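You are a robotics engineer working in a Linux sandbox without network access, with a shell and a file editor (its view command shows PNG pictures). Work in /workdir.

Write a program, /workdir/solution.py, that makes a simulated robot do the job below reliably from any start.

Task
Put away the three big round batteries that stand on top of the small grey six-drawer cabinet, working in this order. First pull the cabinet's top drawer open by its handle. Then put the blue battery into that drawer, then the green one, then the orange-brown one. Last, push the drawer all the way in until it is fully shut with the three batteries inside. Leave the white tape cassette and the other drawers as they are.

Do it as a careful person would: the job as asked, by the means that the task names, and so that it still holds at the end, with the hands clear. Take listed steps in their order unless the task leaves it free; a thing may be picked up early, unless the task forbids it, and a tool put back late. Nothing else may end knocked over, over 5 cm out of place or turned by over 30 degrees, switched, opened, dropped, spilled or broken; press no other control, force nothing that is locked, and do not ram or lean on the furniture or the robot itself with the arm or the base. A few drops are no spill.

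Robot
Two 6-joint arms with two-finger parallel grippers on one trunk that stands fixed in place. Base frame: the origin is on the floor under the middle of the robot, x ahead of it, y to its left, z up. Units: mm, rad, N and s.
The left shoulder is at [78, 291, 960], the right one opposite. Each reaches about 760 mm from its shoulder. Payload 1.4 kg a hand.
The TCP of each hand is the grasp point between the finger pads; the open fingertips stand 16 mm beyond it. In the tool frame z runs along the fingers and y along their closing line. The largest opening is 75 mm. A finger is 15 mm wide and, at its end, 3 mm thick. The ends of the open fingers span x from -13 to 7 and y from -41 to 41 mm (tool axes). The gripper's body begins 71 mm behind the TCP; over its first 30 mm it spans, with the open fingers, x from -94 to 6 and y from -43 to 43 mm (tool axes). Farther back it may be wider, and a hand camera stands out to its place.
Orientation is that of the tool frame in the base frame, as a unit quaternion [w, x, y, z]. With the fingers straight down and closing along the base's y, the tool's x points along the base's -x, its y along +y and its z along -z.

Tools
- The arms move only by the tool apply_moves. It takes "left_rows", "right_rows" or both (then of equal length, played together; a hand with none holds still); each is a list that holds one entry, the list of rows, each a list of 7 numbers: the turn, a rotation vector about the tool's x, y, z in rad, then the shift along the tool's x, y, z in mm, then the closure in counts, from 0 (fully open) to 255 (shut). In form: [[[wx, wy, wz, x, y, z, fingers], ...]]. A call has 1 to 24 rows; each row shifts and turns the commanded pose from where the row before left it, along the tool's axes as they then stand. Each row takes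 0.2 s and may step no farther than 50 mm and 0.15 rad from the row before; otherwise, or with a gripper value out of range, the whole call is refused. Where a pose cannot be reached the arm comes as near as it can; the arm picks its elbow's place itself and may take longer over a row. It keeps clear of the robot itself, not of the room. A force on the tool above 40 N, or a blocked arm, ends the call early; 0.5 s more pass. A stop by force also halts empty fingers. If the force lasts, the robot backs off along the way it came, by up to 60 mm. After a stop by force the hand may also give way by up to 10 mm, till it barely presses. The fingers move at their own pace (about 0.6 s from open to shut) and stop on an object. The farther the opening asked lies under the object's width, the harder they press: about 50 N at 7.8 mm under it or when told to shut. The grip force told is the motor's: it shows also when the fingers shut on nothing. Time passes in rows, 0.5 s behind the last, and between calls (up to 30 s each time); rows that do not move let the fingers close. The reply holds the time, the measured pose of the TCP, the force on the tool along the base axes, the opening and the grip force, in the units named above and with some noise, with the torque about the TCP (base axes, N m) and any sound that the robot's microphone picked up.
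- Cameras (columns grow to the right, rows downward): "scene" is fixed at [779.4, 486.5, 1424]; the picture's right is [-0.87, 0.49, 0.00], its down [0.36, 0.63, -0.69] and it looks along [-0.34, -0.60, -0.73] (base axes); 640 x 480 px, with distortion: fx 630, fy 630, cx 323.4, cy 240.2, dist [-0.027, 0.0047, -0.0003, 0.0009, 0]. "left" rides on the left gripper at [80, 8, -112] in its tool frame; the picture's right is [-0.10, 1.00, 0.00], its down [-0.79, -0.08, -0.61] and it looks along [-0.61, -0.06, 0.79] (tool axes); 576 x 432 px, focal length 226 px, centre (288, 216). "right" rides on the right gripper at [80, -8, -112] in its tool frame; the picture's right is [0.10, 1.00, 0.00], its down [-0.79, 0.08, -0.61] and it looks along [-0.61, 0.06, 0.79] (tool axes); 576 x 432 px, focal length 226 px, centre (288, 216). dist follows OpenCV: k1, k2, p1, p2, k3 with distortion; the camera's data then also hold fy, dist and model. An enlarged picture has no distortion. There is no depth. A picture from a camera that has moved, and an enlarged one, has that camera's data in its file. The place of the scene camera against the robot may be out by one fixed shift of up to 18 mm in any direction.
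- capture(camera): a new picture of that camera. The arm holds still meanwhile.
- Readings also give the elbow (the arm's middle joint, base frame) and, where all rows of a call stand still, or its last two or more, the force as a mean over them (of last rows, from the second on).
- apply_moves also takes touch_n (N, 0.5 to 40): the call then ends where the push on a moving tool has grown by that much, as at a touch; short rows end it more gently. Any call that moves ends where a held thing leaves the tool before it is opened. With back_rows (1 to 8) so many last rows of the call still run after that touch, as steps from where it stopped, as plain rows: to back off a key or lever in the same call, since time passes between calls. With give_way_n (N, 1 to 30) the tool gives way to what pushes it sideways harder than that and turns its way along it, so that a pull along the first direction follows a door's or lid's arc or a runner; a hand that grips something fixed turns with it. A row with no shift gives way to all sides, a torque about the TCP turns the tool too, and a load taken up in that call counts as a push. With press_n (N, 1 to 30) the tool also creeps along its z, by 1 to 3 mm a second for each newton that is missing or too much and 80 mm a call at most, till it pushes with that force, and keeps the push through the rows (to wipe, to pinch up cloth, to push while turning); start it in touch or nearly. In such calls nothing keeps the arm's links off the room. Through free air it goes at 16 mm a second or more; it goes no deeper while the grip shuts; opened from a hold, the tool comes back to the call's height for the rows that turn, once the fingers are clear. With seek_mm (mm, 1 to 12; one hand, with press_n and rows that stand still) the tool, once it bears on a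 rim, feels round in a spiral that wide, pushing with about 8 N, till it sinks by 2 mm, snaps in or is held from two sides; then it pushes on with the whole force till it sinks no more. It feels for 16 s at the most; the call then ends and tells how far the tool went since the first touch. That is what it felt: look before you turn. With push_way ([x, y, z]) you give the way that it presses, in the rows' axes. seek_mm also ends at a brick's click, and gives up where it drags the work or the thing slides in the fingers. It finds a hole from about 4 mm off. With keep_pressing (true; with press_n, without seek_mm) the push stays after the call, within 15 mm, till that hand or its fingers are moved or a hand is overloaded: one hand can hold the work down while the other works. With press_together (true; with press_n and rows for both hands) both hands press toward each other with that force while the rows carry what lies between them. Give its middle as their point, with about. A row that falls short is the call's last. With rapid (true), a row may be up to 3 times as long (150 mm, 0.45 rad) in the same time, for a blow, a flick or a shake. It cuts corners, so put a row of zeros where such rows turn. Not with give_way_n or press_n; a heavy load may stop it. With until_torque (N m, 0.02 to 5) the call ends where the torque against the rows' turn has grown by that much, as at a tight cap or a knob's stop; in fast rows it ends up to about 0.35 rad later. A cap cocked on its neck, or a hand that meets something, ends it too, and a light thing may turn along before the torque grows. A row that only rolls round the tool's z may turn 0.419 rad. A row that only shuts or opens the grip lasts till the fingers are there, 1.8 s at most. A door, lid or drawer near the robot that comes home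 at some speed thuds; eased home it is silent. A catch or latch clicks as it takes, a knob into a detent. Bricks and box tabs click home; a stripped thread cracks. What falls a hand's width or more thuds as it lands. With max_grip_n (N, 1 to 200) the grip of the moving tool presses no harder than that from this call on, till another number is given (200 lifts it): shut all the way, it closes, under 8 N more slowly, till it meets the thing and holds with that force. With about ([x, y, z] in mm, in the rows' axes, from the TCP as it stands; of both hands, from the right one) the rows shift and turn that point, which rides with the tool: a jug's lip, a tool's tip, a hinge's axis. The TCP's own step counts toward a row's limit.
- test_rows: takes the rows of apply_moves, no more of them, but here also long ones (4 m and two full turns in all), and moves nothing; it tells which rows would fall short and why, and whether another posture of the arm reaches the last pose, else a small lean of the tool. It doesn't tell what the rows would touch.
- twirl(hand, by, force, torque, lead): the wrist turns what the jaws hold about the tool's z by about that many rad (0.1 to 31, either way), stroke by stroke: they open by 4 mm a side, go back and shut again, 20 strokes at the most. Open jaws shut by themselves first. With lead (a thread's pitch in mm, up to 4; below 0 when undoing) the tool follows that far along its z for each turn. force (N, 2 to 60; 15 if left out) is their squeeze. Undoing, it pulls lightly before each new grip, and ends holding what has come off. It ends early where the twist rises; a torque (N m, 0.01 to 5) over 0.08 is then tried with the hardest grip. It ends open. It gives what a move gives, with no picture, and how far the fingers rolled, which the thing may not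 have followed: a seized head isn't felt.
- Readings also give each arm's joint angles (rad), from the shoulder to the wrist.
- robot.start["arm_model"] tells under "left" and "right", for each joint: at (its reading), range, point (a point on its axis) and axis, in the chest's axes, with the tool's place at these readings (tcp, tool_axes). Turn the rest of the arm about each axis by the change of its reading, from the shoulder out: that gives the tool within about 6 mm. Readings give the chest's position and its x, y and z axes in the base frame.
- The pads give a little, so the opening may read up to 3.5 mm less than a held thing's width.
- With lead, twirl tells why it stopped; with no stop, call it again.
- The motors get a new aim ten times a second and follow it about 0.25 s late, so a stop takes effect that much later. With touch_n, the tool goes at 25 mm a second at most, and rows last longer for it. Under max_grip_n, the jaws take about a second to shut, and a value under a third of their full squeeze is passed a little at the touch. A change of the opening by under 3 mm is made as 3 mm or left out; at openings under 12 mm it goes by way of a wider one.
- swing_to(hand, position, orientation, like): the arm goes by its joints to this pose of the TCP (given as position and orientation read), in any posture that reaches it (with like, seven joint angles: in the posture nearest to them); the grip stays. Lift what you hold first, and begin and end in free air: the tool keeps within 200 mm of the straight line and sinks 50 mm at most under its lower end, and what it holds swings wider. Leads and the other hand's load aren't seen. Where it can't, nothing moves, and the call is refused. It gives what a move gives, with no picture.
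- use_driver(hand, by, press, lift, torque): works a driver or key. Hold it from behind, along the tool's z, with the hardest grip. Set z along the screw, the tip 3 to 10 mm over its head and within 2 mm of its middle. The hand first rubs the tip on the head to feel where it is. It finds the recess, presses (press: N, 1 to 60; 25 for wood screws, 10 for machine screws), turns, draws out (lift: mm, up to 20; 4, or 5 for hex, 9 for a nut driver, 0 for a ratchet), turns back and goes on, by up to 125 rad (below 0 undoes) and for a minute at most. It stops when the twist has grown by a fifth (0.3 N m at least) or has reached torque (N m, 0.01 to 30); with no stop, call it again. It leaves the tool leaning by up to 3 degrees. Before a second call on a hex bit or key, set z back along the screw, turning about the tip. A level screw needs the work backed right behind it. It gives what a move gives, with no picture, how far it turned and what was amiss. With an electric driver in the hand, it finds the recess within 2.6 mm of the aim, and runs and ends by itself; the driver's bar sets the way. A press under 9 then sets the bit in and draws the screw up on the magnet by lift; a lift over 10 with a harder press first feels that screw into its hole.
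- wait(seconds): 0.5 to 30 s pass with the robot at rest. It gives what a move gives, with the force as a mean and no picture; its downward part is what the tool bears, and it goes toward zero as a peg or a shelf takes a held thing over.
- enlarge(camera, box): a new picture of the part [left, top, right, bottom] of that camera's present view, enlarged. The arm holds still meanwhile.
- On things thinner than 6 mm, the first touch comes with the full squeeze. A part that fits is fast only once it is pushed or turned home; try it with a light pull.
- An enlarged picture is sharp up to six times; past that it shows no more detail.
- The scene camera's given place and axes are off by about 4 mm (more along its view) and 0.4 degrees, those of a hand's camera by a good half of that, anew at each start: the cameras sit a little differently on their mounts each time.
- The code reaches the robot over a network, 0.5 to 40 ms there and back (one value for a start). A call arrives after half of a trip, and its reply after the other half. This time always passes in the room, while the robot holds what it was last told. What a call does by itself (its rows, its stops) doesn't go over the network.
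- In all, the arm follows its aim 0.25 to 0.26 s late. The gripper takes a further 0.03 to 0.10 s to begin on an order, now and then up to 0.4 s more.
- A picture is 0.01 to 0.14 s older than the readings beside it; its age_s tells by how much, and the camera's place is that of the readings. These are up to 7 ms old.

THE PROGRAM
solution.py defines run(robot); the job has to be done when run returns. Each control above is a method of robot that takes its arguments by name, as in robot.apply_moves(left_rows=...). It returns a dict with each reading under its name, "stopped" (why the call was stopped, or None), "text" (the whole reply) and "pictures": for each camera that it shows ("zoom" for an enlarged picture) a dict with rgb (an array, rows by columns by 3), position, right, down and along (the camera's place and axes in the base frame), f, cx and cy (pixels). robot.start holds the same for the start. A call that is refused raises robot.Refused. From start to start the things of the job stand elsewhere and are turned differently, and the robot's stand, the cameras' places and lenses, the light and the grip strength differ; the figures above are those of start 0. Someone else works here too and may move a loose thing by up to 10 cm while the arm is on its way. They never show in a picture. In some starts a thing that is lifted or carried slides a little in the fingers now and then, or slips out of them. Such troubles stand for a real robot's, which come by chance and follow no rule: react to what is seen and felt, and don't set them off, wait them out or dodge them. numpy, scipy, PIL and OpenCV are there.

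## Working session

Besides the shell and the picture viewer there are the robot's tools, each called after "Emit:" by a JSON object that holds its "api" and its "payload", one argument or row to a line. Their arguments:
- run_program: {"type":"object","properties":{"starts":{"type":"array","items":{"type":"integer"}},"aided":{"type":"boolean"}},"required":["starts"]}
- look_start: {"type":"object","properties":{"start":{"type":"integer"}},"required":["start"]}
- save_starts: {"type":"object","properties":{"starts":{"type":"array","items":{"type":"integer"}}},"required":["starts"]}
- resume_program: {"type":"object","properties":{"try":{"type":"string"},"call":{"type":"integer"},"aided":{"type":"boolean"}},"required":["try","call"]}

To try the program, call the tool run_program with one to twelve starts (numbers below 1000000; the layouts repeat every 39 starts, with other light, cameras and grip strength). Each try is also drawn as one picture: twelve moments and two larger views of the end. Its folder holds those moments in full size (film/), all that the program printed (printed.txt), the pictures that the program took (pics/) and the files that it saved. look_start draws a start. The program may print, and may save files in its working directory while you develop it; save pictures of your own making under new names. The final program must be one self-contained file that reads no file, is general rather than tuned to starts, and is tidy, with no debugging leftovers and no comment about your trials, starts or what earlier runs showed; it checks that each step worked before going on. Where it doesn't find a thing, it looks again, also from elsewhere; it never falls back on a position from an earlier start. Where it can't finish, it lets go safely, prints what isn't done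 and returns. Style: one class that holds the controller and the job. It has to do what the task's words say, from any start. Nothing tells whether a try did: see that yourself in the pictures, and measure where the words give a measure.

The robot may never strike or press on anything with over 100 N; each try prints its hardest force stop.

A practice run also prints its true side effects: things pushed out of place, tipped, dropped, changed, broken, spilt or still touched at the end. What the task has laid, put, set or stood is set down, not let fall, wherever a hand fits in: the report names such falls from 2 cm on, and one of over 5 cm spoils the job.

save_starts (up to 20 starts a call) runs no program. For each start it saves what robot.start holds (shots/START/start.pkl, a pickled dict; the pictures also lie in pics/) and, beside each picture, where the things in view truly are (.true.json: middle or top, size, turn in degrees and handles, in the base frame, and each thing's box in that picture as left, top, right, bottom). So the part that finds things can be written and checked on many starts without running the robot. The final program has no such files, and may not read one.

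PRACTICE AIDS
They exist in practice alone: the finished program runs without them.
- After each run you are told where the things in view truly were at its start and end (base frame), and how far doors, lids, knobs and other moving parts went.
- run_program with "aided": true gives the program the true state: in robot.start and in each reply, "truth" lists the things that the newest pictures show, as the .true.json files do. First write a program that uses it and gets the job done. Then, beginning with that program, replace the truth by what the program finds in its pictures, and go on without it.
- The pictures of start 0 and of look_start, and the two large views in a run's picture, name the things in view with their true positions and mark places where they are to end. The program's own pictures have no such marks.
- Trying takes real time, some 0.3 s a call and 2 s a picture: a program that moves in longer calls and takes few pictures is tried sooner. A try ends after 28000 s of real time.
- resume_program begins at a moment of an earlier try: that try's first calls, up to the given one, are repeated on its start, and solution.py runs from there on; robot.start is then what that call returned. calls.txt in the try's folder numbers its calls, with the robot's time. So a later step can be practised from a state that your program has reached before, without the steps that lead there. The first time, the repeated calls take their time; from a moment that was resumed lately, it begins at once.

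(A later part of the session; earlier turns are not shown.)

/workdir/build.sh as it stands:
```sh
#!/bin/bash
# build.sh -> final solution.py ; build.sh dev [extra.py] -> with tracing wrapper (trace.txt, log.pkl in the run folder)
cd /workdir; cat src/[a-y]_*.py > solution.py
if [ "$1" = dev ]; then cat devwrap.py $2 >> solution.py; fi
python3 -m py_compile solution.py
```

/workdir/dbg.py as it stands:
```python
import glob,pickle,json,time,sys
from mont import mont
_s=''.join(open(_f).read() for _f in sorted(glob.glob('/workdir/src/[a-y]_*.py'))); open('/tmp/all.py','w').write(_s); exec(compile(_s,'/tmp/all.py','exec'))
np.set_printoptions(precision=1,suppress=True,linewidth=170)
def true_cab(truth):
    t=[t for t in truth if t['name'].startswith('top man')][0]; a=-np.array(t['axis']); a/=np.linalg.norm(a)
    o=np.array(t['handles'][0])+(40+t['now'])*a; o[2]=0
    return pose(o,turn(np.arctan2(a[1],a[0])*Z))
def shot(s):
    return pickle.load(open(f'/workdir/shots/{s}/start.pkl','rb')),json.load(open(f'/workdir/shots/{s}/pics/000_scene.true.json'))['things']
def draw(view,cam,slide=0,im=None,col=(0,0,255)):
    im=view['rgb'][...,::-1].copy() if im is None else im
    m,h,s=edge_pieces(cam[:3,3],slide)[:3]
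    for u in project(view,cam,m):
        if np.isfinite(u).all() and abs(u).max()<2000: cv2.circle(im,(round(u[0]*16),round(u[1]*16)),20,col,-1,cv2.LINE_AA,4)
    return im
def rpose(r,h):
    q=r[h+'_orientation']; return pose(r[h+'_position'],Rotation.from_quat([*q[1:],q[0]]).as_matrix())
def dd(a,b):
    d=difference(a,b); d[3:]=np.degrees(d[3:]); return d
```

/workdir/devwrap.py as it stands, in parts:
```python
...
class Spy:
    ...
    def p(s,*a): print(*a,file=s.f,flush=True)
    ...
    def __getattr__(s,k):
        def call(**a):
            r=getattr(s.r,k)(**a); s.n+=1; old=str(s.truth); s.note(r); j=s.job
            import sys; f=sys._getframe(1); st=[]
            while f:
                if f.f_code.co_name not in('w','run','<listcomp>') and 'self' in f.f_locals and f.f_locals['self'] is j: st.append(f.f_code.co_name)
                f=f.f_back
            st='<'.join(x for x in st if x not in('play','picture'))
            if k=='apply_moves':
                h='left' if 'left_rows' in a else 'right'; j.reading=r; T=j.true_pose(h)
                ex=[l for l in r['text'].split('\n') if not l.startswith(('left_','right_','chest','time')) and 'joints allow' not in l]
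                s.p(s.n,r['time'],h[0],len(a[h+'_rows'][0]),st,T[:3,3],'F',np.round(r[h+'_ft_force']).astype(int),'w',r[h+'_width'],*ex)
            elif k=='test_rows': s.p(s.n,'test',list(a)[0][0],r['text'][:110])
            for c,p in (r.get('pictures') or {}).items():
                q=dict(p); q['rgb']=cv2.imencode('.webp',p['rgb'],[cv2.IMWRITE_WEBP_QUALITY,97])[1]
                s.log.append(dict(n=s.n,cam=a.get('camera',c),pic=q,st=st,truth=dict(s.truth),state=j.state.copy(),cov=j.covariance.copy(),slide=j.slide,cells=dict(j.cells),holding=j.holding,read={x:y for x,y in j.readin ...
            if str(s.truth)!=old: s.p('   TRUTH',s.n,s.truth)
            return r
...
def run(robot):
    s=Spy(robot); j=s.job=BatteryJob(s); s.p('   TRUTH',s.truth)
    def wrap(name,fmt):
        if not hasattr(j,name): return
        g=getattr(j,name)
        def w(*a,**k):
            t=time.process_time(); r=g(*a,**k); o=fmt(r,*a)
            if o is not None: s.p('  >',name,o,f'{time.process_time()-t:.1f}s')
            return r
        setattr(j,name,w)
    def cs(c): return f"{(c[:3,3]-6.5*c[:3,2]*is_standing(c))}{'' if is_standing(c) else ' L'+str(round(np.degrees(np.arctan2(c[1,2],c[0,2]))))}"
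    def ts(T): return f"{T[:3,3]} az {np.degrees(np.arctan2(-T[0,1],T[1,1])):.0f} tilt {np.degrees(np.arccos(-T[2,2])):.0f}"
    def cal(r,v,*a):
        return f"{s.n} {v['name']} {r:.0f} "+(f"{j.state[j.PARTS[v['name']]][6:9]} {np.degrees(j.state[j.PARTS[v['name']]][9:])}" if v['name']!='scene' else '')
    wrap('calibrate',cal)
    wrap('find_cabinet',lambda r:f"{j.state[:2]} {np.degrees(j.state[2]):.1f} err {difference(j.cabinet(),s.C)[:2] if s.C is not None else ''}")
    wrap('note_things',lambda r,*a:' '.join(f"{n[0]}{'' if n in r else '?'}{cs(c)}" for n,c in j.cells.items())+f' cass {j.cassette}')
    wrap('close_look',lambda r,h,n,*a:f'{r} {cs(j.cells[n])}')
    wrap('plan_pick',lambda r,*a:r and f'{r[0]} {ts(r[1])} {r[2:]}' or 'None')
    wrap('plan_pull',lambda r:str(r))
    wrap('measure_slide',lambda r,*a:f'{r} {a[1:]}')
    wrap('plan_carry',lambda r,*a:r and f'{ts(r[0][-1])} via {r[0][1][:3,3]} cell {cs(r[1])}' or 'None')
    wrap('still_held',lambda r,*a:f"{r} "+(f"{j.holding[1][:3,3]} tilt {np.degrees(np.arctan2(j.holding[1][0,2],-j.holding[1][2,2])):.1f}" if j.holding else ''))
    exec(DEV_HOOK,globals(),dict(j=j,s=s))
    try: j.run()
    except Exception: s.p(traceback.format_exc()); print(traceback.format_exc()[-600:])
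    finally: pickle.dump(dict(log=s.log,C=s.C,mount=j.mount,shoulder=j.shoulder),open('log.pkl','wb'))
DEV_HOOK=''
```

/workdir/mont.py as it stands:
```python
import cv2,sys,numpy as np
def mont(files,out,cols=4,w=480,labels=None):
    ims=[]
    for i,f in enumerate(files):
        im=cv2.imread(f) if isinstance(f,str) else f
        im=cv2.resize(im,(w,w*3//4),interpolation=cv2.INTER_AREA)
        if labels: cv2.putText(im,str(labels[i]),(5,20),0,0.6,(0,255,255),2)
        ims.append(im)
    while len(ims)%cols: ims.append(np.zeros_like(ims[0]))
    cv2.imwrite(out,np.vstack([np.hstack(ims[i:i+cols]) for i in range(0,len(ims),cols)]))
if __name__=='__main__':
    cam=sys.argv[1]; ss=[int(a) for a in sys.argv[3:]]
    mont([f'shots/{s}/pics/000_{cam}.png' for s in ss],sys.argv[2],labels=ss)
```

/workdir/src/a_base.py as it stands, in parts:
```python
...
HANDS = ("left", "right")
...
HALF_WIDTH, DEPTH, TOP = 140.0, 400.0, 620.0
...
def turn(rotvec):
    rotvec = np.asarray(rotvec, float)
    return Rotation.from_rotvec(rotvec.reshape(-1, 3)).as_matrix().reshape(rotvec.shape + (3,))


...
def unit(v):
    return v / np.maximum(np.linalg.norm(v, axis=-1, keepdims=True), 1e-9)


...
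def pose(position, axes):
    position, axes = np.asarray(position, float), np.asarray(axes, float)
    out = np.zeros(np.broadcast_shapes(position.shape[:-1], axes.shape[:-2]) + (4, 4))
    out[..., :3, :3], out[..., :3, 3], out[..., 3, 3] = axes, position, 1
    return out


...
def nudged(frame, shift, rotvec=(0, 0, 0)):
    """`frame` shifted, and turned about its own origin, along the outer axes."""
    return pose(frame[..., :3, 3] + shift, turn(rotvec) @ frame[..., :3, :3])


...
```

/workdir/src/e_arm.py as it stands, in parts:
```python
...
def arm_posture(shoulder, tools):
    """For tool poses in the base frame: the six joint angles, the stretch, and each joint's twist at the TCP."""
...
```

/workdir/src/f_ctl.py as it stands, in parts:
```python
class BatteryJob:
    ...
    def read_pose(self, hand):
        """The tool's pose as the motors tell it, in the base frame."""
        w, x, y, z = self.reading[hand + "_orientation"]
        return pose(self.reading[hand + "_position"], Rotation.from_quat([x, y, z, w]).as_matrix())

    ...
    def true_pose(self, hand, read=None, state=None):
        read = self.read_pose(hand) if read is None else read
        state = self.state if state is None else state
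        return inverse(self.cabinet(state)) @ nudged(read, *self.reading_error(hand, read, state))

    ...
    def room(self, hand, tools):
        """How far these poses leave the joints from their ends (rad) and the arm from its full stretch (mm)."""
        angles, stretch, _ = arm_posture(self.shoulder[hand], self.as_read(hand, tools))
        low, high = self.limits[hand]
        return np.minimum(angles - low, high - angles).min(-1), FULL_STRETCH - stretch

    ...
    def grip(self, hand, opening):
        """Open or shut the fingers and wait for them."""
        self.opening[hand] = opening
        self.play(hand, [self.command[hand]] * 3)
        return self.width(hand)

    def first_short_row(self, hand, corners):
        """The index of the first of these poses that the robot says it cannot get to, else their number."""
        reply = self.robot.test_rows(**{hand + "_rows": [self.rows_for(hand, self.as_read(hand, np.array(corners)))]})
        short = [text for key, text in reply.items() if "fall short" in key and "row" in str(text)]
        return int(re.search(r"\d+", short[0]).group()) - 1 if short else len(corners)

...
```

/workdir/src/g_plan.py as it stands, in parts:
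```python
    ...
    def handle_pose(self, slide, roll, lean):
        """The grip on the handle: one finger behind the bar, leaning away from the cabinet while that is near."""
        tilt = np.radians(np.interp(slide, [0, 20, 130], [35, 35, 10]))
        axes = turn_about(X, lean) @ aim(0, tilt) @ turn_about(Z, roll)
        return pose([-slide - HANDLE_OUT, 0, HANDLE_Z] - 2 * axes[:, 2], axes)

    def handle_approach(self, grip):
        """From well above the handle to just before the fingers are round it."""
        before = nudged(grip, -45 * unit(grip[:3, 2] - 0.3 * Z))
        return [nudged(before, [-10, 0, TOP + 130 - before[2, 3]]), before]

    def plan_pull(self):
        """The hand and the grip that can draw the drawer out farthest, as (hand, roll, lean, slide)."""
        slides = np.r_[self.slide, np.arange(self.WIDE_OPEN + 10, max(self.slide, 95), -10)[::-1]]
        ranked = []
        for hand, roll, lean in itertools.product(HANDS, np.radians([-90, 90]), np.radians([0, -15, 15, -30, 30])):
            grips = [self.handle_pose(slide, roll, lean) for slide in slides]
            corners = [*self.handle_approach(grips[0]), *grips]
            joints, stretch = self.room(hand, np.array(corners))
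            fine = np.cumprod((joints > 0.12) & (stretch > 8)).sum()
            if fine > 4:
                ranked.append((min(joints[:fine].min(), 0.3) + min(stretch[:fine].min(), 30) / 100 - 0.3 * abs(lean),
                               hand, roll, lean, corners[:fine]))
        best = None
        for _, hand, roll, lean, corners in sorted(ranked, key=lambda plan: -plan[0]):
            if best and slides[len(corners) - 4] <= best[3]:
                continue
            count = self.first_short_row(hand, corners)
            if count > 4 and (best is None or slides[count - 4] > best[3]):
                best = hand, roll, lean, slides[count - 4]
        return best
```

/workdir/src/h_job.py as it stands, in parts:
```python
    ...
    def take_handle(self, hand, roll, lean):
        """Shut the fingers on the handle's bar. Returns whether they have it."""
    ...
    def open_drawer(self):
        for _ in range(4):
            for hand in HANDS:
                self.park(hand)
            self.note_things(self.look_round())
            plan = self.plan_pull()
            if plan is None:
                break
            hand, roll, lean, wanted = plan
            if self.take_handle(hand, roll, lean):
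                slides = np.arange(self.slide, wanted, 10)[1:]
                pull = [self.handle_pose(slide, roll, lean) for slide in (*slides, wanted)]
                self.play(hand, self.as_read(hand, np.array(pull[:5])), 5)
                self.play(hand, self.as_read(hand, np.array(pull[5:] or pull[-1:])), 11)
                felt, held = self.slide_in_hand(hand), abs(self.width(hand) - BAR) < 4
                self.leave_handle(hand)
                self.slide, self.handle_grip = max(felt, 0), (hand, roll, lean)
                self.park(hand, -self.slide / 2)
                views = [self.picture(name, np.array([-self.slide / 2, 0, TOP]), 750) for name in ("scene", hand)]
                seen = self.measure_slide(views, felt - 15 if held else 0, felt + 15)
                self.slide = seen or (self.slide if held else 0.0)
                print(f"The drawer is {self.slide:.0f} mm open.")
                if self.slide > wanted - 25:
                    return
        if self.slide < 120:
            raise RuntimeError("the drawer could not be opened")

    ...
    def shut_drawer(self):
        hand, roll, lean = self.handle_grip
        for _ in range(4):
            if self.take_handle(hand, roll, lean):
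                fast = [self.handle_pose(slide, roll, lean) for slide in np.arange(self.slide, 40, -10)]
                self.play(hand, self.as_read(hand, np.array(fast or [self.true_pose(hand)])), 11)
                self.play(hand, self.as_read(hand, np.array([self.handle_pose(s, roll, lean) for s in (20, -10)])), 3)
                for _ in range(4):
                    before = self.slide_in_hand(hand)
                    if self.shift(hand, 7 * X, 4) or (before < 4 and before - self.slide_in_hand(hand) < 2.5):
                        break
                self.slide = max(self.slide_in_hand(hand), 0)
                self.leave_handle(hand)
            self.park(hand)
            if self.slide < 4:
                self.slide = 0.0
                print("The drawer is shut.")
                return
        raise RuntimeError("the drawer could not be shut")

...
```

```bash
cd /workdir; tail -n +14 runs/008_start0/trace.txt | cut -c1-210
```

```text
  > calibrate 9 left 154 [ 1.3 -0.3 -1.2] [-0.5 -0.5  0.3] 0.3s
  > calibrate 10 right 159 [-4.1 -0.1 -0.2] [ 0.1 -0.2 -1.3] 0.3s
  > note_things b[134.5 -58.3 649.8] g[ 70.4  -7.3 649.8] o[ 18.   58.  649.8] cass [234.2   2.  640. ] 0.8s
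11 test r right hand would fall short: row 20, 21, 22, 23 (row 20: the arm would meet the robot's body; short by 11.0 mm
12 test l left hand would fall short: row 20, 21, 22, 23 (row 20: the arm would meet the robot's body; short by 10.0 mm 
13 test l left hand would fall short: row 19, 20, 21, 22, 23 (row 19: the arm would meet the robot's body; short by 8.0 
14 test r right hand would fall short: row 19, 20, 21, 22, 23 (row 19: the arm would meet the robot's body; short by 12.
15 test l left hand would fall short: row 18, 19, 20, 21, 22, 23 (row 18: the arm would meet the robot's body; short by 
16 test r right hand would fall short: row 18, 19, 20, 21, 22, 23 (row 18: the arm would meet the robot's body; short by
17 test r right hand would fall short: row 21, 22, 23 (row 21: the arm would meet the robot's body; short by 11.0 mm and
  > plan_pull ('right', np.float64(-1.5707963267948966), np.float64(-0.2617993877991494), np.float64(250.0)) 0.0s
18 14.6 r 11 move<take_handle<open_drawer [-72.3   7.4 754. ] F [-6 -7  3] w 40.0
  > calibrate 19 right 97 [-3.4  0.5  2.4] [-0.3  0.2 -2. ] 0.2s
20 16.6 r 6 move<take_handle<open_drawer [-62.6   8.5 597. ] F [-6 -7  7] w 40.0
  > calibrate 21 right 75 [-2.   1.2  2. ] [-0.2  0.1 -2. ] 0.2s
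22 17.5 r 1 settle<take_handle<open_drawer [-62.6   8.  591.6] F [-3 -4  5] w 40.0
23 18.9 r 4 shift<take_handle<open_drawer [-39.9   2.8 555.2] F [-8 -8  8] w 40.0
24 19.6 r 1 settle<take_handle<open_drawer [-39.6   2.1 554.7] F [-3 -2  3] w 40.0
25 20.4 r 1 settle<take_handle<open_drawer [-40.2   1.5 553.9] F [0 1 1] w 40.0
26 21.7 r 3 grip<take_handle<open_drawer [-39.9   0.7 554. ] F [0 2 1] w 14.5
   TRUTH 26 {'slide': -0.0, 'cells': [(135, -58, 650, 0), (71, -7, 650, 0), (19, 58, 650, 0)]}
27 24.4 r 11 open_drawer [-49.3   4.4 554.1] F [ 15   2 -13] w 12.0
   TRUTH 27 {'slide': 4.2, 'cells': [(135, -58, 650, 0), (71, -7, 650, 0), (19, 58, 650, 0)]}
28 28.9 r 20 open_drawer [-277.3    3.5  554.9] F [ 2  1 -2] w 12.0
   TRUTH 28 {'slide': 231.1, 'cells': [(135, -58, 650, 0), (71, -7, 650, 0), (19, 58, 650, 0)]}
29 29.7 r 1 leave_handle<open_drawer [-276.6    3.2  555.2] F [ 0 -1 -2] w 12.0
   TRUTH 29 {'slide': 231.6, 'cells': [(135, -58, 650, 0), (71, -7, 650, 0), (19, 58, 650, 0)]}
30 31.0 r 3 grip<leave_handle<open_drawer [-278.     3.8  554.9] F [1 0 0] w 30.0
31 32.3 r 4 shift<leave_handle<open_drawer [-284.2   12.7  603. ] F [ 2  4 -5] w 30.0
32 34.0 r 6 shift<park<open_drawer [-282.3   14.5  766.3] F [ 2  1 -2] w 30.0
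33 36.4 r 9 park<open_drawer [-202.1 -288.1  959.6] F [1 0 0] w 74.8
  > measure_slide 235.38540414103687 (np.float64(221.88540414103687), np.float64(251.88540414103687)) 0.0s
36 38.0 r 5 park<find_cell<stow [-197.7 -287.   962. ] F [2 0 2] w 74.8
  > calibrate 37 scene 98  0.2s
  > calibrate 38 left 127 [ 1.8 -2.  -1.3] [-0.7 -0.5 -0. ] 0.2s
  > calibrate 39 right 131 [-3.1  2.4  1.8] [-0.2 -0.1 -2. ] 0.2s
  > note_things b[133.8 -59.  649.8] g[ 69.9  -7.9 649.8] o[ 18.   57.2 649.9] cass [234.5   2.4 640. ] 0.9s
  > plan_pick right [133.8 -59.  664.8] az 0 tilt 44 (np.float64(16.0), 75.0) 0.3s
40 43.1 r 13 move<pick<stow [114.7 -60.4 718.7] F [-11  -7   4] w 74.8
  > calibrate 41 right 43 [-1.6  0.3  1.7] [ 0.2  0.2 -2.3] 0.1s
  > calibrate 42 scene 126  0.3s
  > note_things b[136.9 -57.2 650.6] g[ 71.8  -6.  651. ] o[ 19.4  60.7 649.9] cass [234.4   2.5 640. ] 0.5s
  > close_look True [131.7 -57.6 653.8] 0.1s
  > plan_pick right [131.7 -57.6 668.8] az 0 tilt 44 (np.float64(16.0), 75.0) 0.2s
44 46.0 r 5 move<pick<stow [132.4 -55.1 680.9] F [-10  -4   4] w 74.8
  > close_look True [131.9 -60.3 653.9] 0.1s
46 46.7 r 1 settle<pick<stow [131.9 -58.7 669.8] F [-15  -6   6] w 74.8
47 47.5 r 1 settle<pick<stow [133.  -61.2 669.5] F [-4 -1  3] w 74.8
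48 48.2 r 1 settle<pick<stow [132.7 -60.4 669.4] F [-1  0  1] w 74.8
49 49.7 r 3 grip<pick<stow [132.3 -60.5 668.2] F [-6 -2  3] w 31.2
50 50.4 r 1 settle<put<stow [126.8 -62.9 669.4] F [-2  0  0] w 31.2
   TRUTH 50 {'slide': 231.6, 'cells': [(129, -61, 650, 1), (71, -7, 650, 0), (19, 58, 650, 0)]}
  > still_held True [ 6.  -0.8  5.8] tilt -44.3 0.1s
52 test r every row is in reach
  > plan_carry [-70.3  42.8 560.8] az 39 tilt 44 via [-19.  -98.2 685.1] cell [-70.  42. 546.] 0.1s
53 51.3 r 1 settle<put<stow [120.  -65.7 676.6] F [ 5  3 -5] w 31.2
   TRUTH 53 {'slide': 231.6, 'cells': [(121, -64, 656, 3), (71, -7, 650, 0), (19, 58, 650, 0)]}
54 55.2 r 17 move<put<stow [-73.9  37.5 683.7] F [-2 -3  2] w 31.2
   TRUTH 54 {'slide': 231.6, 'cells': [(-70, 38, 665, 1), (71, -7, 650, 0), (19, 58, 650, 0)]}
  > still_held True [ 5.8 -0.8  6. ] tilt -44.3 0.1s
  > calibrate 56 right 47 [-1.  -0.4  1.7] [ 0.3  0.2 -2.2] 0.1s
57 57.6 r 8 move<set_down<put<stow [-78.2  36.8 566.7] F [-3 -3  4] w 31.2
   TRUTH 57 {'slide': 231.6, 'cells': [(-74, 36, 549, 2), (71, -7, 650, 0), (19, 58, 650, 0)]}
58 58.5 r 1 settle<set_down<put<stow [-68.   43.6 572. ] F [0 1 3] w 31.2
   TRUTH 58 {'slide': 231.6, 'cells': [(-65, 45, 554, 0), (71, -7, 650, 0), (19, 58, 650, 0)]}
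59 59.7 r 3 shift<set_down<put<stow [-67.5  44.8 563.1] F [-4 -3  6] w 31.2
   TRUTH 59 {'slide': 231.5, 'cells': [(-64, 46, 546, 0), (71, -7, 650, 0), (19, 58, 650, 0)]}
60 60.4 r 1 shift<set_down<put<stow [-65.3  46.7 562.9] F [-2 -2  5] w 31.2
   TRUTH 60 {'slide': 231.5, 'cells': [(-62, 48, 546, 0), (71, -7, 650, 0), (19, 58, 650, 0)]}
61 62.1 r 3 grip<set_down<put<stow [-65.3  46.6 563.2] F [0 0 0] w 54.2
   TRUTH 61 {'slide': 231.5, 'cells': [(-62, 48, 545, 0), (71, -7, 650, 0), (19, 58, 650, 0)]}
62 64.0 r 7 shift<park<find_cell<stow [-61.   48.8 759.2] F [ 4  3 -2] w 54.2
63 66.6 r 10 park<find_cell<stow [-200.2 -289.5  955. ] F [-2  3 -3] w 75.0
  > calibrate 64 scene 100  0.2s
  > calibrate 65 left 130 [ 1.7 -3.2 -1.2] [-0.8 -0.5 -0.1] 0.2s
  > calibrate 66 right 128 [-2.3  0.8  0.4] [ 0.1 -0.1 -2.2] 0.2s
  > note_things b[-63.4  48.5 546.1] g[ 70.6  -8.3 649.8] o[ 18.1  57.2 649.9] cass [234.6   2.4 640. ] 1.0s
  > calibrate 67 scene 100  0.1s
  > calibrate 68 left 131 [ 1.7 -3.6 -1.1] [-0.8 -0.5 -0.2] 0.2s
  > calibrate 69 right 134 [-2.5  0.8  0.3] [ 0.1 -0.1 -2.2] 0.2s
  > note_things b[-63.5  48.6 546.1] g[ 70.7  -8.3 649.8] o[ 17.7  56.9 649.9] cass [234.5   2.5 640. ] 0.9s
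  > plan_pick right [ 70.7  -8.3 664.8] az 37 tilt 38 (np.float64(16.0), 75.0) 0.4s
70 73.6 r 13 move<pick<stow [ 56.4 -18.2 718.8] F [-8 -4  2] w 75.0
  > calibrate 71 right 69 [-1.5  0.9  0.6] [ 0.2  0.2 -2.1] 0.1s
  > calibrate 72 scene 127  0.2s
  > note_things b[-60.3  51.4 545.9] g[ 71.4  -6.2 649.6] o[ 19.6  60.8 649.9] cass [234.4   2.5 640. ] 0.5s
  > close_look True [ 68.7  -8.5 653.3] 0.1s
  > plan_pick right [ 68.7  -8.5 668.3] az 37 tilt 32 (np.float64(16.0), 75.0) 0.2s
74 76.3 r 5 move<pick<stow [ 71.3  -8.2 681.5] F [-13  -6   4] w 75.0
  > close_look True [ 67.9  -8.3 653.3] 0.1s
76 77.1 r 1 settle<pick<stow [ 68.8  -7.6 670.8] F [-3 -1  3] w 75.0
77 77.9 r 1 settle<pick<stow [ 68.1  -8.5 668. ] F [-8 -4  4] w 75.0
78 79.4 r 3 grip<pick<stow [ 66.7  -8.5 665.7] F [-2  0  2] w 32.5
79 80.1 r 1 settle<put<stow [ 61.1 -11.6 667.5] F [10  5 -6] w 32.5
   TRUTH 79 {'slide': 231.5, 'cells': [(-62, 48, 545, 0), (65, -10, 650, 1), (19, 58, 650, 0)]}
  > still_held True [ 2.  -0.6  5.1] tilt -33.3 0.1s
81 test r every row is in reach
  > plan_carry [-84.7 -43.  557.8] az 82 tilt 33 via [-11.8 -27.3 682.6] cell [-84. -42. 546.] 0.0s
82 81.0 r 1 settle<put<stow [ 55.2 -14.1 676.8] F [ 6  3 -5] w 32.5
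   TRUTH 82 {'slide': 231.5, 'cells': [(-62, 48, 545, 0), (59, -13, 659, 3), (19, 58, 650, 0)]}
83 83.4 r 9 move<put<stow [-92.7 -48.7 672.8] F [-2 -1 -2] w 32.5
   TRUTH 83 {'slide': 231.5, 'cells': [(-62, 48, 545, 0), (-92, -44, 657, 2), (19, 58, 650, 0)]}
  > still_held True [ 2.9 -0.7  2.7] tilt -32.8 0.1s
   TRUTH 85 {'slide': 231.5, 'cells': [(-62, 48, 545, 0), (-93, -44, 657, 2), (19, 58, 650, 0)]}
  > calibrate 85 right 38 [ 0.8  1.6 -0.3] [ 0.1  0.1 -2.1] 0.1s
86 85.9 r 8 move<set_down<put<stow [-88.5 -45.3 566.6] F [ 1 -1 -2] w 32.5
   TRUTH 86 {'slide': 231.5, 'cells': [(-62, 48, 545, 0), (-86, -39, 552, 1), (19, 58, 650, 0)]}
87 86.6 r 1 settle<set_down<put<stow [-82.  -39.7 567.1] F [-4 -4  3] w 32.5
   TRUTH 87 {'slide': 231.5, 'cells': [(-62, 48, 545, 0), (-79, -34, 553, 0), (19, 58, 650, 0)]}
88 87.8 r 3 shift<set_down<put<stow [-80.7 -38.9 560.1] F [-3 -2  2] w 32.5
   TRUTH 88 {'slide': 231.5, 'cells': [(-62, 48, 545, 0), (-78, -33, 546, 0), (19, 58, 650, 0)]}
89 88.5 r 1 shift<set_down<put<stow [-79.4 -38.1 559.7] F [-6 -3  9] w 32.5
   TRUTH 89 {'slide': 231.4, 'cells': [(-62, 48, 545, 0), (-76, -32, 546, 0), (19, 58, 650, 0)]}
90 90.2 r 3 grip<set_down<put<stow [-78.7 -38.2 560.3] F [ 1 -1  0] w 54.5
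   TRUTH 90 {'slide': 231.4, 'cells': [(-62, 48, 545, 0), (-76, -32, 545, 0), (19, 58, 650, 0)]}
91 92.2 r 7 shift<park<find_cell<stow [-80.6 -38.7 752.7] F [ 1 -1 -2] w 54.5
92 94.4 r 8 park<find_cell<stow [-202.4 -291.7  956.8] F [-1  2 -3] w 74.5
  > calibrate 93 scene 100  0.2s
  > calibrate 94 left 130 [ 2.  -3.8 -1.3] [-0.9 -0.5 -0.1] 0.3s
  > calibrate 95 right 129 [-0.8  2.4 -0.4] [ 0.1 -0.2 -2.3] 0.2s
  > note_things b[-63.7  48.4 546. ] g[-77.5 -30.3 545.9] o[ 17.7  57.1 649.8] cass [234.5   2.5 640. ] 1.0s
  > calibrate 96 scene 101  0.1s
  > calibrate 97 left 130 [ 2.2 -4.2 -1.5] [-0.9 -0.5 -0.1] 0.2s
  > calibrate 98 right 133 [-1.3  2.3 -0.6] [ 0.1 -0.2 -2.3] 0.3s
  > note_things b[-63.7  48.4 546. ] g[-77.8 -32.5 545.9] o[ 17.7  57.  649.9] cass [234.5   2.5 640. ] 1.0s
  > plan_pick left [ 17.7  57.  664.9] az -29 tilt 25 (np.float64(16.0), 75.0) 0.5s
99 101.2 l 11 move<pick<stow [ 10.3  60.7 723.7] F [0 0 2] w 75.0
  > calibrate 100 left 65 [ 2.7 -3.6 -1. ] [-1.  -0.6 -0.2] 0.2s
  > calibrate 101 scene 117  0.2s
  > note_things b[-60.2  51.2 545.9] g[-78.1 -28.1 545.9] o[ 18.9  57.8 648.9] cass [234.4   2.6 640. ] 0.5s
  > close_look True [ 18.   58.5 651.7] 0.1s
  > plan_pick left [ 18.   58.5 666.7] az -28 tilt 25 (np.float64(16.0), 75.0) 0.2s
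103 104.0 l 5 move<pick<stow [ 17.1  58.3 677.1] F [-8  5  2] w 75.0
  > close_look True [ 17.5  58.7 652.6] 0.1s
105 104.8 l 1 settle<pick<stow [ 16.8  58.5 667.2] F [-6  3  3] w 75.0
106 106.3 l 3 grip<pick<stow [ 20.5  57.9 667.8] F [0 0 1] w 32.0
107 107.0 l 1 settle<put<stow [ 13.7  61.6 669.6] F [ 7 -4 -5] w 32.0
   TRUTH 107 {'slide': 231.4, 'cells': [(-62, 48, 545, 0), (-76, -32, 545, 0), (11, 62, 650, 2)]}
  > still_held True [ 6.8 -0.1  6.7] tilt -27.9 0.1s
109 test l every row is in reach
  > plan_carry [-139.8   53.1  561.6] az -89 tilt 28 via [-63.   57.4 686.4] cell [-140.   56.  546.] 0.0s
110 107.9 l 1 settle<put<stow [ 12.   62.6 685.8] F [ 5 -3 -5] w 32.0
   TRUTH 110 {'slide': 231.4, 'cells': [(-62, 48, 545, 0), (-76, -32, 545, 0), (9, 63, 667, 2)]}
111 110.6 l 11 move<put<stow [-143.6   59.4  677.4] F [ 5 -2 -5] w 32.0
   TRUTH 111 {'slide': 231.4, 'cells': [(-62, 48, 545, 0), (-76, -32, 545, 0), (-144, 58, 658, 1)]}
  > still_held True [ 7.7 -0.   4.4] tilt -28.5 0.1s
  > calibrate 113 left 46 [ 5.3 -5.1 -1. ] [-0.8  0.1 -0.1] 0.2s
114 113.0 l 8 move<set_down<put<stow [-142.4   55.5  570.3] F [-2  1  1] w 32.0
   TRUTH 114 {'slide': 231.4, 'cells': [(-62, 48, 545, 0), (-76, -32, 545, 0), (-143, 52, 553, 1)]}
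115 113.8 l 1 settle<set_down<put<stow [-139.1   52.   570.4] F [-2  2  1] w 32.0
   TRUTH 115 {'slide': 231.4, 'cells': [(-62, 48, 545, 0), (-76, -32, 545, 0), (-139, 49, 554, 2)]}
116 114.9 l 3 shift<set_down<put<stow [-137.8   50.8  562.9] F [-3  2  3] w 32.0
   TRUTH 116 {'slide': 231.4, 'cells': [(-62, 48, 545, 0), (-76, -32, 545, 0), (-137, 47, 546, 2)]}
117 115.6 l 1 shift<set_down<put<stow [-136.7   50.   562.7] F [-4  3  6] w 32.0
118 117.8 l 3 grip<set_down<put<stow [-136.    50.9  563.1] F [ 0  0 -1] w 54.0
   TRUTH 118 {'slide': 231.4, 'cells': [(-62, 48, 545, 0), (-76, -32, 545, 0), (-136, 46, 545, 0)]}
119 119.7 l 7 shift<park<find_cell<stow [-138.8   50.   752.7] F [-1  2 -1] w 54.0
120 121.8 l 8 park<find_cell<stow [-204.9  290.6  955. ] F [ 0 -2 -3] w 75.0
  > calibrate 121 scene 102  0.2s
  > calibrate 122 left 126 [ 3.2 -6.9 -1.7] [-0.8 -0.7  0.2] 0.2s
  > calibrate 123 right 136 [-1.7  2.4 -0.8] [ 0.1 -0.2 -2.3] 0.2s
  > note_things b[-63.8  49.6 545.9] g[-77.4 -30.4 545.9] o[-137.4   47.7  545.8] cass [234.5   2.5 640. ] 1.0s
124 126.1 r 10 move<take_handle<shut_drawer [-290.2    5.9  757.1] F [-2 -5  2] w 32.0 right hand out of reach, approached as far as the arm can: row 10 (row 10: the arm would meet the robot's body; short by 6.
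```

View /workdir/runs/008_start0/film.png

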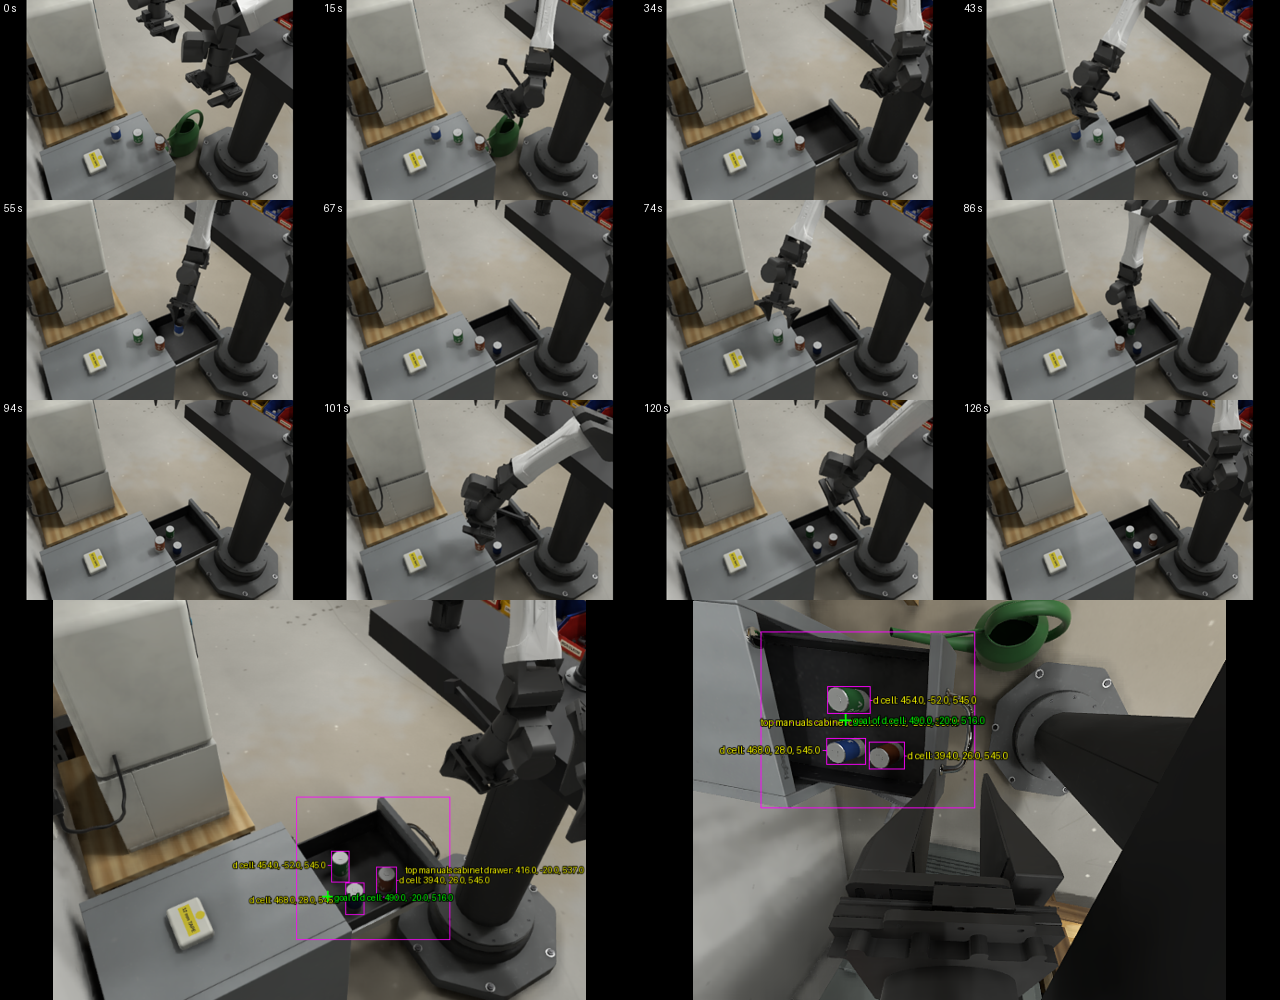

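```bash
cd /workdir; python3 - <<'E'
s=open('src/g_plan.py').read()
a=s.index('    def handle_approach(')
s=s[:a]+'''    def handle_approach(self, grip):
        """From well above the handle to just before the fingers are round it."""
        if grip[0, 3] > -100:
            before = nudged(grip, -45 * unit(grip[:3, 2] - 0.3 * Z))
            return [nudged(before, [-10, 0, TOP + 130 - before[2, 3]]), before]
        before = nudged(grip, -50 * unit(grip[:3, 2] * [0.4, 1, 1]))
        return [nudged(before, [8, 0, TOP + 110 - before[2, 3]]), before]

    def plan_handle(self, slides):
        """The hand and the grip that can take the drawer farthest through these slides,
        as (hand, roll, lean, how many of them), or None."""
        ranked = []
        for hand, roll, lean in itertools.product(HANDS, np.radians([-90, 90]), np.radians([0, -15, 15, -30, 30])):
            grips = [self.handle_pose(slide, roll, lean) for slide in slides]
            corners = [*self.handle_approach(grips[0]), *grips]
            joints, stretch = self.room(hand, np.array(corners))
            fine = np.cumprod((joints > 0.12) & (stretch > 8)).sum()
            if fine > 3:
                ranked.append((min(joints[:fine].min(), 0.3) + min(stretch[:fine].min(), 30) / 100 - 0.3 * abs(lean),
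                               hand, roll, lean, corners[:fine]))
        best, most = None, 1
        for _, hand, roll, lean, corners in sorted(ranked, key=lambda plan: -plan[0]):
            count = len(corners) - 2 > most and self.first_short_row(hand, corners) - 2
            if count > most:
                best, most = (hand, roll, lean, count), count
        return best
'''
open('src/g_plan.py','w').write(s)
s=open('src/h_job.py').read()
s=s.replace('''            plan = self.plan_pull()
            if plan is None:
                break
            hand, roll, lean, wanted = plan
''','''            slides = np.r_[self.slide, np.arange(self.WIDE_OPEN + 10, max(self.slide, 95), -10)[::-1]]
            plan = self.plan_handle(slides)
            if plan is None or plan[3] < 3:
                break
            hand, roll, lean, count = plan
            wanted = slides[count - 2]
''')
s=s.replace("self.slide, self.handle_grip = max(felt, 0), (hand, roll, lean)","self.slide = max(felt, 0)")
s=s.replace('''        hand, roll, lean = self.handle_grip
        for _ in range(4):
            if self.take_handle(hand, roll, lean):
''','''        for _ in range(4):
            plan = self.plan_handle(np.linspace(self.slide, -10, 12))
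            if plan is None:
                break
            hand, roll, lean, _ = plan
            if self.take_handle(hand, roll, lean):
''')
open('src/h_job.py','w').write(s)
s=open('devwrap.py').read()
s=s.replace("wrap('plan_pull',lambda r:str(r))","wrap('plan_handle',lambda r,sl:r and f'{r[0]} {np.degrees(r[1:3])} {sl[r[3]-1]}' or 'None')")
s=s.replace("s.tc=[]","s.tc=[]; s.moves=[]")
s=s.replace("j.reading=r; T=j.true_pose(h)","q0=j.read_pose(h); j.reading=r; T=j.true_pose(h); c=j.command[h]; cs=[c]\n                for w in a[h+'_rows'][0]: c=c@pose(w[3:6],turn(w[:3])); cs.append(c)\n                s.moves.append(dict(n=s.n,h=h,st=st,before=q0,cmds=np.array(cs),read=j.read_pose(h),q=r[h+'_joint angles'],F=r[h+'_ft_force']))")
s=s.replace("dict(log=s.log,","dict(log=s.log,moves=s.moves,")
s=s.replace("elif k=='test_rows': s.p(s.n,'test',list(a)[0][0],r['text'][:110])","elif k=='test_rows' and 'every row' not in r['text']: s.p(s.n,'test',list(a)[0][0],r['text'][r['text'].find('(row'):][:50])")
open('devwrap.py','w').write(s)
E
./build.sh dev
```

```text
(no output)
```

Emit:
{"api": "run_program", "payload": {
  "starts": [0,2,3],
  "aided": true
}}

```text
start 0: the program ran to its end; ended at 150 s after 142 calls; force stops 0; side effects: none; picture: runs/009_start0/film.png
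truly, at the start (base frame, mm): top manuals cabinet drawer middle [648.0, -20.0, 537.0], slid to 0.0 (shut 0.0, open 315.0); d cell middle [665.0, -78.0, 650.0], turned -15.0 degrees; d cell middle [601.0, -27.0, 650.0], turned 171.0 degrees; d cell middle [549.0, 38.0, 650.0], turned 143.0 degrees; dehumidifier power button middle [562.0, -465.0, 920.0], slid to -0.0 (shut 0.0, open 4.0)
truly, at the end (base frame, mm): top manuals cabinet drawer middle [648.0, -20.0, 537.0], slid to 0.0 (shut 0.0, open 315.0); d cell middle [680.0, -56.0, 545.0], turned 62.0 degrees; d cell middle [677.0, 42.0, 545.0], turned -135.0 degrees; d cell middle [626.0, 6.0, 545.0], turned 175.0 degrees; furnace service switch middle [425.0, 548.0, 780.0], turned to 50.0 degrees (shut 0.0, open 50.0); furnace burner door middle [248.0, 593.0, 1160.0], turned to 0.0 degrees (shut 0.0, open 100.0)
truly, parts that move: top manuals cabinet drawer slides from 0 (shut) to 315 (open) mm: 0 at the start, 0 to 227.8 on the way, 0 at the end; dehumidifier power button slides from 0 (shut) to 4 (open) mm: -0 at the start, -0 to -0 on the way, -0 at the end; second manuals cabinet drawer slides from 0 (shut) to 315 (open) mm: 0 at the start, 0 to 0 on the way, 0 at the end; third manuals cabinet drawer slides from 0 (shut) to 315 (open) mm: 0 at the start, 0 to 0 on the way, 0 at the end; fourth manuals cabinet drawer slides from 0 (shut) to 315 (open) mm: 0 at the start, 0 to 0 on the way, 0 at the end; fifth manuals cabinet drawer slides from 0 (shut) to 315 (open) mm: 0 at the start, 0 to 0 on the way, 0 at the end; furnace service switch turns from 0 (shut) to 50 (open) degrees: 50 at the start, 50 to 50 on the way, 50 at the end; furnace burner door turns from 0 (shut) to 100 (open) degrees: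 0 at the start, 0 to 0 on the way, 0 at the end
The drawer is 230 mm open.
The blue battery is in the drawer.
The green battery is in the drawer.
The orange-brown battery is in the drawer.
The drawer is shut.

start 2: the program ran to its end; ended at 176 s after 156 calls; force stops 0; side effects: none; picture: runs/009_start2/film.png
truly, at the start (base frame, mm): top manuals cabinet drawer middle [578.0, 338.0, 537.0], slid to 0.0 (shut 0.0, open 315.0); d cell middle [699.0, 334.0, 650.0], turned -75.0 degrees; d cell middle [656.0, 535.0, 650.0], turned -49.0 degrees; d cell middle [554.0, 392.0, 650.0], turned -119.0 degrees; furnace service switch middle [19.0, 582.0, 780.0], turned to 50.0 degrees (shut 0.0, open 50.0)
truly, at the end (base frame, mm): top manuals cabinet drawer middle [578.0, 338.0, 537.0], slid to 0.0 (shut 0.0, open 315.0); d cell middle [696.0, 378.0, 545.0], turned -54.0 degrees; d cell middle [654.0, 442.0, 545.0], turned -27.0 degrees; d cell middle [577.0, 408.0, 545.0], turned -165.0 degrees; furnace service switch middle [19.0, 582.0, 780.0], turned to 50.0 degrees (shut 0.0, open 50.0)
truly, parts that move: top manuals cabinet drawer slides from 0 (shut) to 315 (open) mm: 0 at the start, 0 to 275.8 on the way, 0 at the end; furnace service switch turns from 0 (shut) to 50 (open) degrees: 50 at the start, 50 to 50 on the way, 50 at the end; second manuals cabinet drawer slides from 0 (shut) to 315 (open) mm: 0 at the start, 0 to 0 on the way, 0 at the end; third manuals cabinet drawer slides from 0 (shut) to 315 (open) mm: 0 at the start, 0 to 0 on the way, 0 at the end; fourth manuals cabinet drawer slides from 0 (shut) to 315 (open) mm: 0 at the start, 0 to 0 on the way, 0 at the end; fifth manuals cabinet drawer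 slides from 0 (shut) to 315 (open) mm: 0 at the start, 0 to 0 on the way, 0 at the end; dehumidifier power button slides from 0 (shut) to 4 (open) mm: -0 at the start, -0 to -0 on the way, -0 at the end
The drawer is 254 mm open.
The drawer is 263 mm open.
The blue battery is in the drawer.
The green battery is in the drawer.
The orange-brown battery is in the drawer.
The drawer is shut.

start 3: the program ran to its end; ended at 153 s after 142 calls; force stops 0; side effects: none; picture: runs/009_start3/film.png
truly, at the start (base frame, mm): top manuals cabinet drawer middle [748.0, -20.0, 537.0], slid to 0.0 (shut 0.0, open 315.0); d cell middle [647.0, -50.0, 650.0], turned 157.0 degrees; d cell middle [709.0, -135.0, 650.0], turned -45.0 degrees; d cell middle [692.0, 32.0, 650.0], turned -157.0 degrees; dehumidifier power button middle [662.0, -465.0, 920.0], slid to -0.0 (shut 0.0, open 4.0); furnace service switch middle [525.0, 548.0, 780.0], turned to 50.0 degrees (shut 0.0, open 50.0)
truly, at the end (base frame, mm): top manuals cabinet drawer middle [747.0, -20.0, 537.0], slid to 0.2 (shut 0.0, open 315.0); d cell middle [852.0, -57.0, 545.0], turned 147.0 degrees; d cell middle [836.0, 27.0, 545.0], turned -37.0 degrees; d cell middle [765.0, -2.0, 545.0], turned 142.0 degrees; dehumidifier power button middle [662.0, -465.0, 920.0], slid to -0.0 (shut 0.0, open 4.0); furnace service switch middle [525.0, 548.0, 780.0], turned to 50.0 degrees (shut 0.0, open 50.0); furnace burner door middle [348.0, 593.0, 1160.0], turned to 0.0 degrees (shut 0.0, open 100.0)
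truly, parts that move: top manuals cabinet drawer slides from 0 (shut) to 315 (open) mm: 0 at the start, 0 to 265.6 on the way, 0.2 at the end; dehumidifier power button slides from 0 (shut) to 4 (open) mm: -0 at the start, -0 to -0 on the way, -0 at the end; furnace service switch turns from 0 (shut) to 50 (open) degrees: 50 at the start, 50 to 50 on the way, 50 at the end; second manuals cabinet drawer slides from 0 (shut) to 315 (open) mm: 0 at the start, 0 to 0 on the way, 0 at the end; third manuals cabinet drawer slides from 0 (shut) to 315 (open) mm: 0 at the start, 0 to 0 on the way, 0 at the end; fourth manuals cabinet drawer slides from 0 (shut) to 315 (open) mm: 0 at the start, 0 to 0 on the way, 0 at the end; fifth manuals cabinet drawer slides from 0 (shut) to 315 (open) mm: 0 at the start, 0 to 0 on the way, 0 at the end; furnace burner door turns from 0 (shut) to 100 (open) degrees: 0 at the start, 0 to 0 on the way, 0 at the end
The drawer is 267 mm open.
The blue battery is in the drawer.
The green battery is in the drawer.
The orange-brown battery is in the drawer.
The drawer is shut.
```

```bash
cd /workdir; git init -q 2>/dev/null; printf 'runs\nshots\nv\npics\n__pycache__\n' > .gitignore; git add -A >/dev/null; git commit -qm "first working"
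grep -E "open_drawer|shut_drawer|slide" runs/009_start2/trace.txt | sed "s/, 'cells.*//" | uniq | awk '/TRUTH/{if($4==p)next;p=$4}1' | cut -c1-150
python3 - <<'E'
exec(open('dbg.py').read())
for run in ('009_start0','009_start2','009_start3'):
    L=pickle.load(open(f'runs/{run}/log.pkl','rb'))
    for h in HANDS:
        D=[];M=[]
        for m in L['moves']:
            if m['h']!=h or 'drawer' in m['st'] and 'take' not in m['st'] and 'park' not in m['st']: continue
            q=arm_posture(L['shoulder'][h],m['cmds'])[0]; r=arm_posture(L['shoulder'][h],m['read'])[0]
            if len(q)<4: continue
            D.append(q[-1]-r); M.append(q[-1]-q[-3])
        D=np.array(D);M=np.array(M)
        o=''
        for j in range(6):
            p=D[M[:,j]>0.02,j]*1000; n=D[M[:,j]<-0.02,j]*1000
            if len(p)>1 and len(n)>1: o+=f' J{j+1} +{np.median(p):.0f}({p.std():.0f}) {np.median(n):.0f}({n.std():.0f})'
        print(run,h[0],o)
E
```

```text
6 9.4 l 5 park<open_drawer [ -9.8 289.9 958.4] F [-2 -5 -3] w 75.1
7 11.1 r 6 park<open_drawer [-524.7 -283.9  959.8] F [-5  4 -2] w 75.1
12 15.3 l 10 move<take_handle<open_drawer [-72.2   0.1 752.6] F [-5  4  2] w 40.0
14 17.2 l 6 move<take_handle<open_drawer [-62.3  -2.4 597.9] F [-2  0  2] w 40.0
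16 18.1 l 1 settle<take_handle<open_drawer [-62.4   1.3 592.2] F [-2  1  3] w 40.0
17 18.8 l 1 settle<take_handle<open_drawer [-62.   -1.  592.8] F [-2  1  2] w 40.0
18 20.1 l 4 shift<take_handle<open_drawer [-41.    1.6 556.4] F [-3  1  4] w 40.0
19 20.9 l 1 settle<take_handle<open_drawer [-39.7  -1.5 553.8] F [-3  1  4] w 40.0
20 21.6 l 1 settle<take_handle<open_drawer [-39.7  -1.8 553.7] F [-1 -1  2] w 40.0
21 22.3 l 1 settle<take_handle<open_drawer [-40.8  -0.7 553.3] F [ 2 -1  0] w 40.0
22 23.6 l 3 grip<take_handle<open_drawer [-40.4   0.8 553.2] F [ 1 -1  1] w 12.2
   TRUTH 22 {'slide': 0.1
23 26.5 l 12 open_drawer [-65.6  -0.7 553.2] F [ 5  0 -7] w 12.5
   TRUTH 23 {'slide': 22.1
24 31.6 l 23 open_drawer [-309.8    1.4  551.7] F [-1  4  0] w 12.2
   TRUTH 24 {'slide': 267.4
25 32.4 l 1 leave_handle<open_drawer [-308.3    1.   551.6] F [ 0 -1  0] w 12.2
26 33.7 l 3 grip<leave_handle<open_drawer [-310.6    1.3  551.4] F [ 0 -1  0] w 30.2
27 35.0 l 4 shift<leave_handle<open_drawer [-312.2    2.5  603.3] F [ 2 -2 -3] w 30.2
28 36.7 l 6 shift<park<open_drawer [-312.8    4.6  762.9] F [ 2 -3 -3] w 30.2
29 39.6 l 11 park<open_drawer [-13.6 290.8 960.1] F [ 1 -2  0] w 74.8
  > measure_slide 254.37608871242816 (np.float64(254.37608871242816), np.float64(284.37608871242816)) 0.0s
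32 41.7 l 7 park<open_drawer [-10.  287.4 959.5] F [1 5 3] w 74.8
37 46.3 l 12 move<take_handle<open_drawer [-289.6    1.   732.5] F [-2  5  3] w 32.2
39 48.1 l 5 move<take_handle<open_drawer [-297.5    0.3  606.9] F [-1  2  3] w 32.2
41 49.0 l 1 settle<take_handle<open_drawer [-298.4   -0.3  603.4] F [-1  3  3] w 32.2
42 50.5 l 5 shift<take_handle<open_drawer [-297.6    1.3  554.3] F [-1  0  3] w 32.2
   TRUTH 42 {'slide': 266.3
43 51.3 l 1 settle<take_handle<open_drawer [-295.8   -3.4  553.5] F [ 0 -1  0] w 32.2
44 52.0 l 1 settle<take_handle<open_drawer [-294.8   -1.6  552.9] F [ 0 -2  1] w 32.2
   TRUTH 44 {'slide': 266.2
45 53.3 l 3 grip<take_handle<open_drawer [-295.8   -0.5  551.8] F [-1 -1  1] w 12.5
   TRUTH 45 {'slide': 257.4
46 55.4 l 8 open_drawer [-316.5    0.1  552.2] F [1 3 0] w 12.2
   TRUTH 46 {'slide': 275.7
47 56.1 l 1 open_drawer [-316.6    0.   552.2] F [1 3 0] w 12.2
   TRUTH 47 {'slide': 275.8
48 56.8 l 1 leave_handle<open_drawer [-316.2   -0.8  552.1] F [ 1 -1 -1] w 12.2
49 58.2 l 3 grip<leave_handle<open_drawer [-316.2    0.5  552.9] F [-1  2  1] w 30.2
50 59.5 l 4 shift<leave_handle<open_drawer [-318.1    1.3  602.9] F [ 2 -2 -4] w 30.2
51 61.2 l 6 shift<park<open_drawer [-317.5    2.   763.5] F [ 0  1 -1] w 30.2
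52 63.9 l 11 park<open_drawer [-13.6 291.6 959. ] F [-4 -6 -3] w 74.5
  > measure_slide 262.7115157321307 (np.float64(261.2115157321307), np.float64(291.2115157321307)) 0.0s
   TRUTH 76 {'slide': 275.7
   TRUTH 77 {'slide': 275.6
   TRUTH 105 {'slide': 275.5
141 151.9 l 12 move<take_handle<shut_drawer [-298.4    1.2  730.7] F [-4  5  3] w 31.9
143 153.6 l 5 move<take_handle<shut_drawer [-307.6    1.7  606. ] F [-1  1  4] w 31.9
145 154.7 l 1 settle<take_handle<shut_drawer [-307.1   -0.6  602.6] F [-1  5  4] w 31.9
146 156.2 l 5 shift<take_handle<shut_drawer [-305.     0.2  554.4] F [-3  3  5] w 31.9
147 156.9 l 1 settle<take_handle<shut_drawer [-303.    -1.4  553.6] F [-1  1  3] w 31.9
148 158.2 l 3 grip<take_handle<shut_drawer [-305.    -0.8  552.3] F [-2  1  1] w 12.8
   TRUTH 148 {'slide': 269.8
149 163.3 l 23 shut_drawer [-91.6   0.1 551. ] F [-4  2  5] w 12.2
   TRUTH 149 {'slide': 56.6
150 167.7 l 19 shut_drawer [-35.3  -0.  550.9] F [-4  1  5] w 11.9 heard: click
   TRUTH 150 {'slide': -0.0
151 168.6 l 2 shift<shut_drawer [-34.5   0.5 551.1] F [-8 -1  6] w 11.9
152 169.3 l 1 leave_handle<shut_drawer [-35.    0.2 550.9] F [-3  0  3] w 11.9
153 170.6 l 3 grip<leave_handle<shut_drawer [-34.   -0.1 551.2] F [-2  0  3] w 36.0
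154 171.9 l 4 shift<leave_handle<shut_drawer [-57.1   3.9 592. ] F [ 2  0 -6] w 36.0
155 173.6 l 6 shift<park<shut_drawer [-56.3   0.4 766.3] F [ 4 -1 -2] w 36.0
156 175.8 l 8 park<shut_drawer [ -8.5 290.7 954.5] F [-2 -4 -3] w 74.8
009_start0 l  J2 +11(4) -9(8) J3 +6(5) -9(5) J4 +10(1) -5(7)
009_start0 r  J1 +2(4) -5(4) J2 +13(6) -10(7) J3 +3(6) -11(8) J4 +1(5) -9(7) J5 +7(3) -10(4)
009_start2 l  J1 +1(4) -4(2) J2 +9(6) -15(5) J3 +2(6) -10(6) J4 +6(6) -4(7) J5 +7(2) -7(8) J6 +5(5) -7(3)
009_start2 r 
009_start3 l  J2 +10(4) -16(9) J3 +2(9) -11(10) J4 +-2(5) -6(10)
009_start3 r  J1 +1(5) -2(3) J2 +8(6) -17(8) J3 +1(7) -9(10) J4 +9(5) -10(7) J5 +7(5) -5(3) J6 +5(1) -6(5)bash: git: command not found
bash: git: command not found
```

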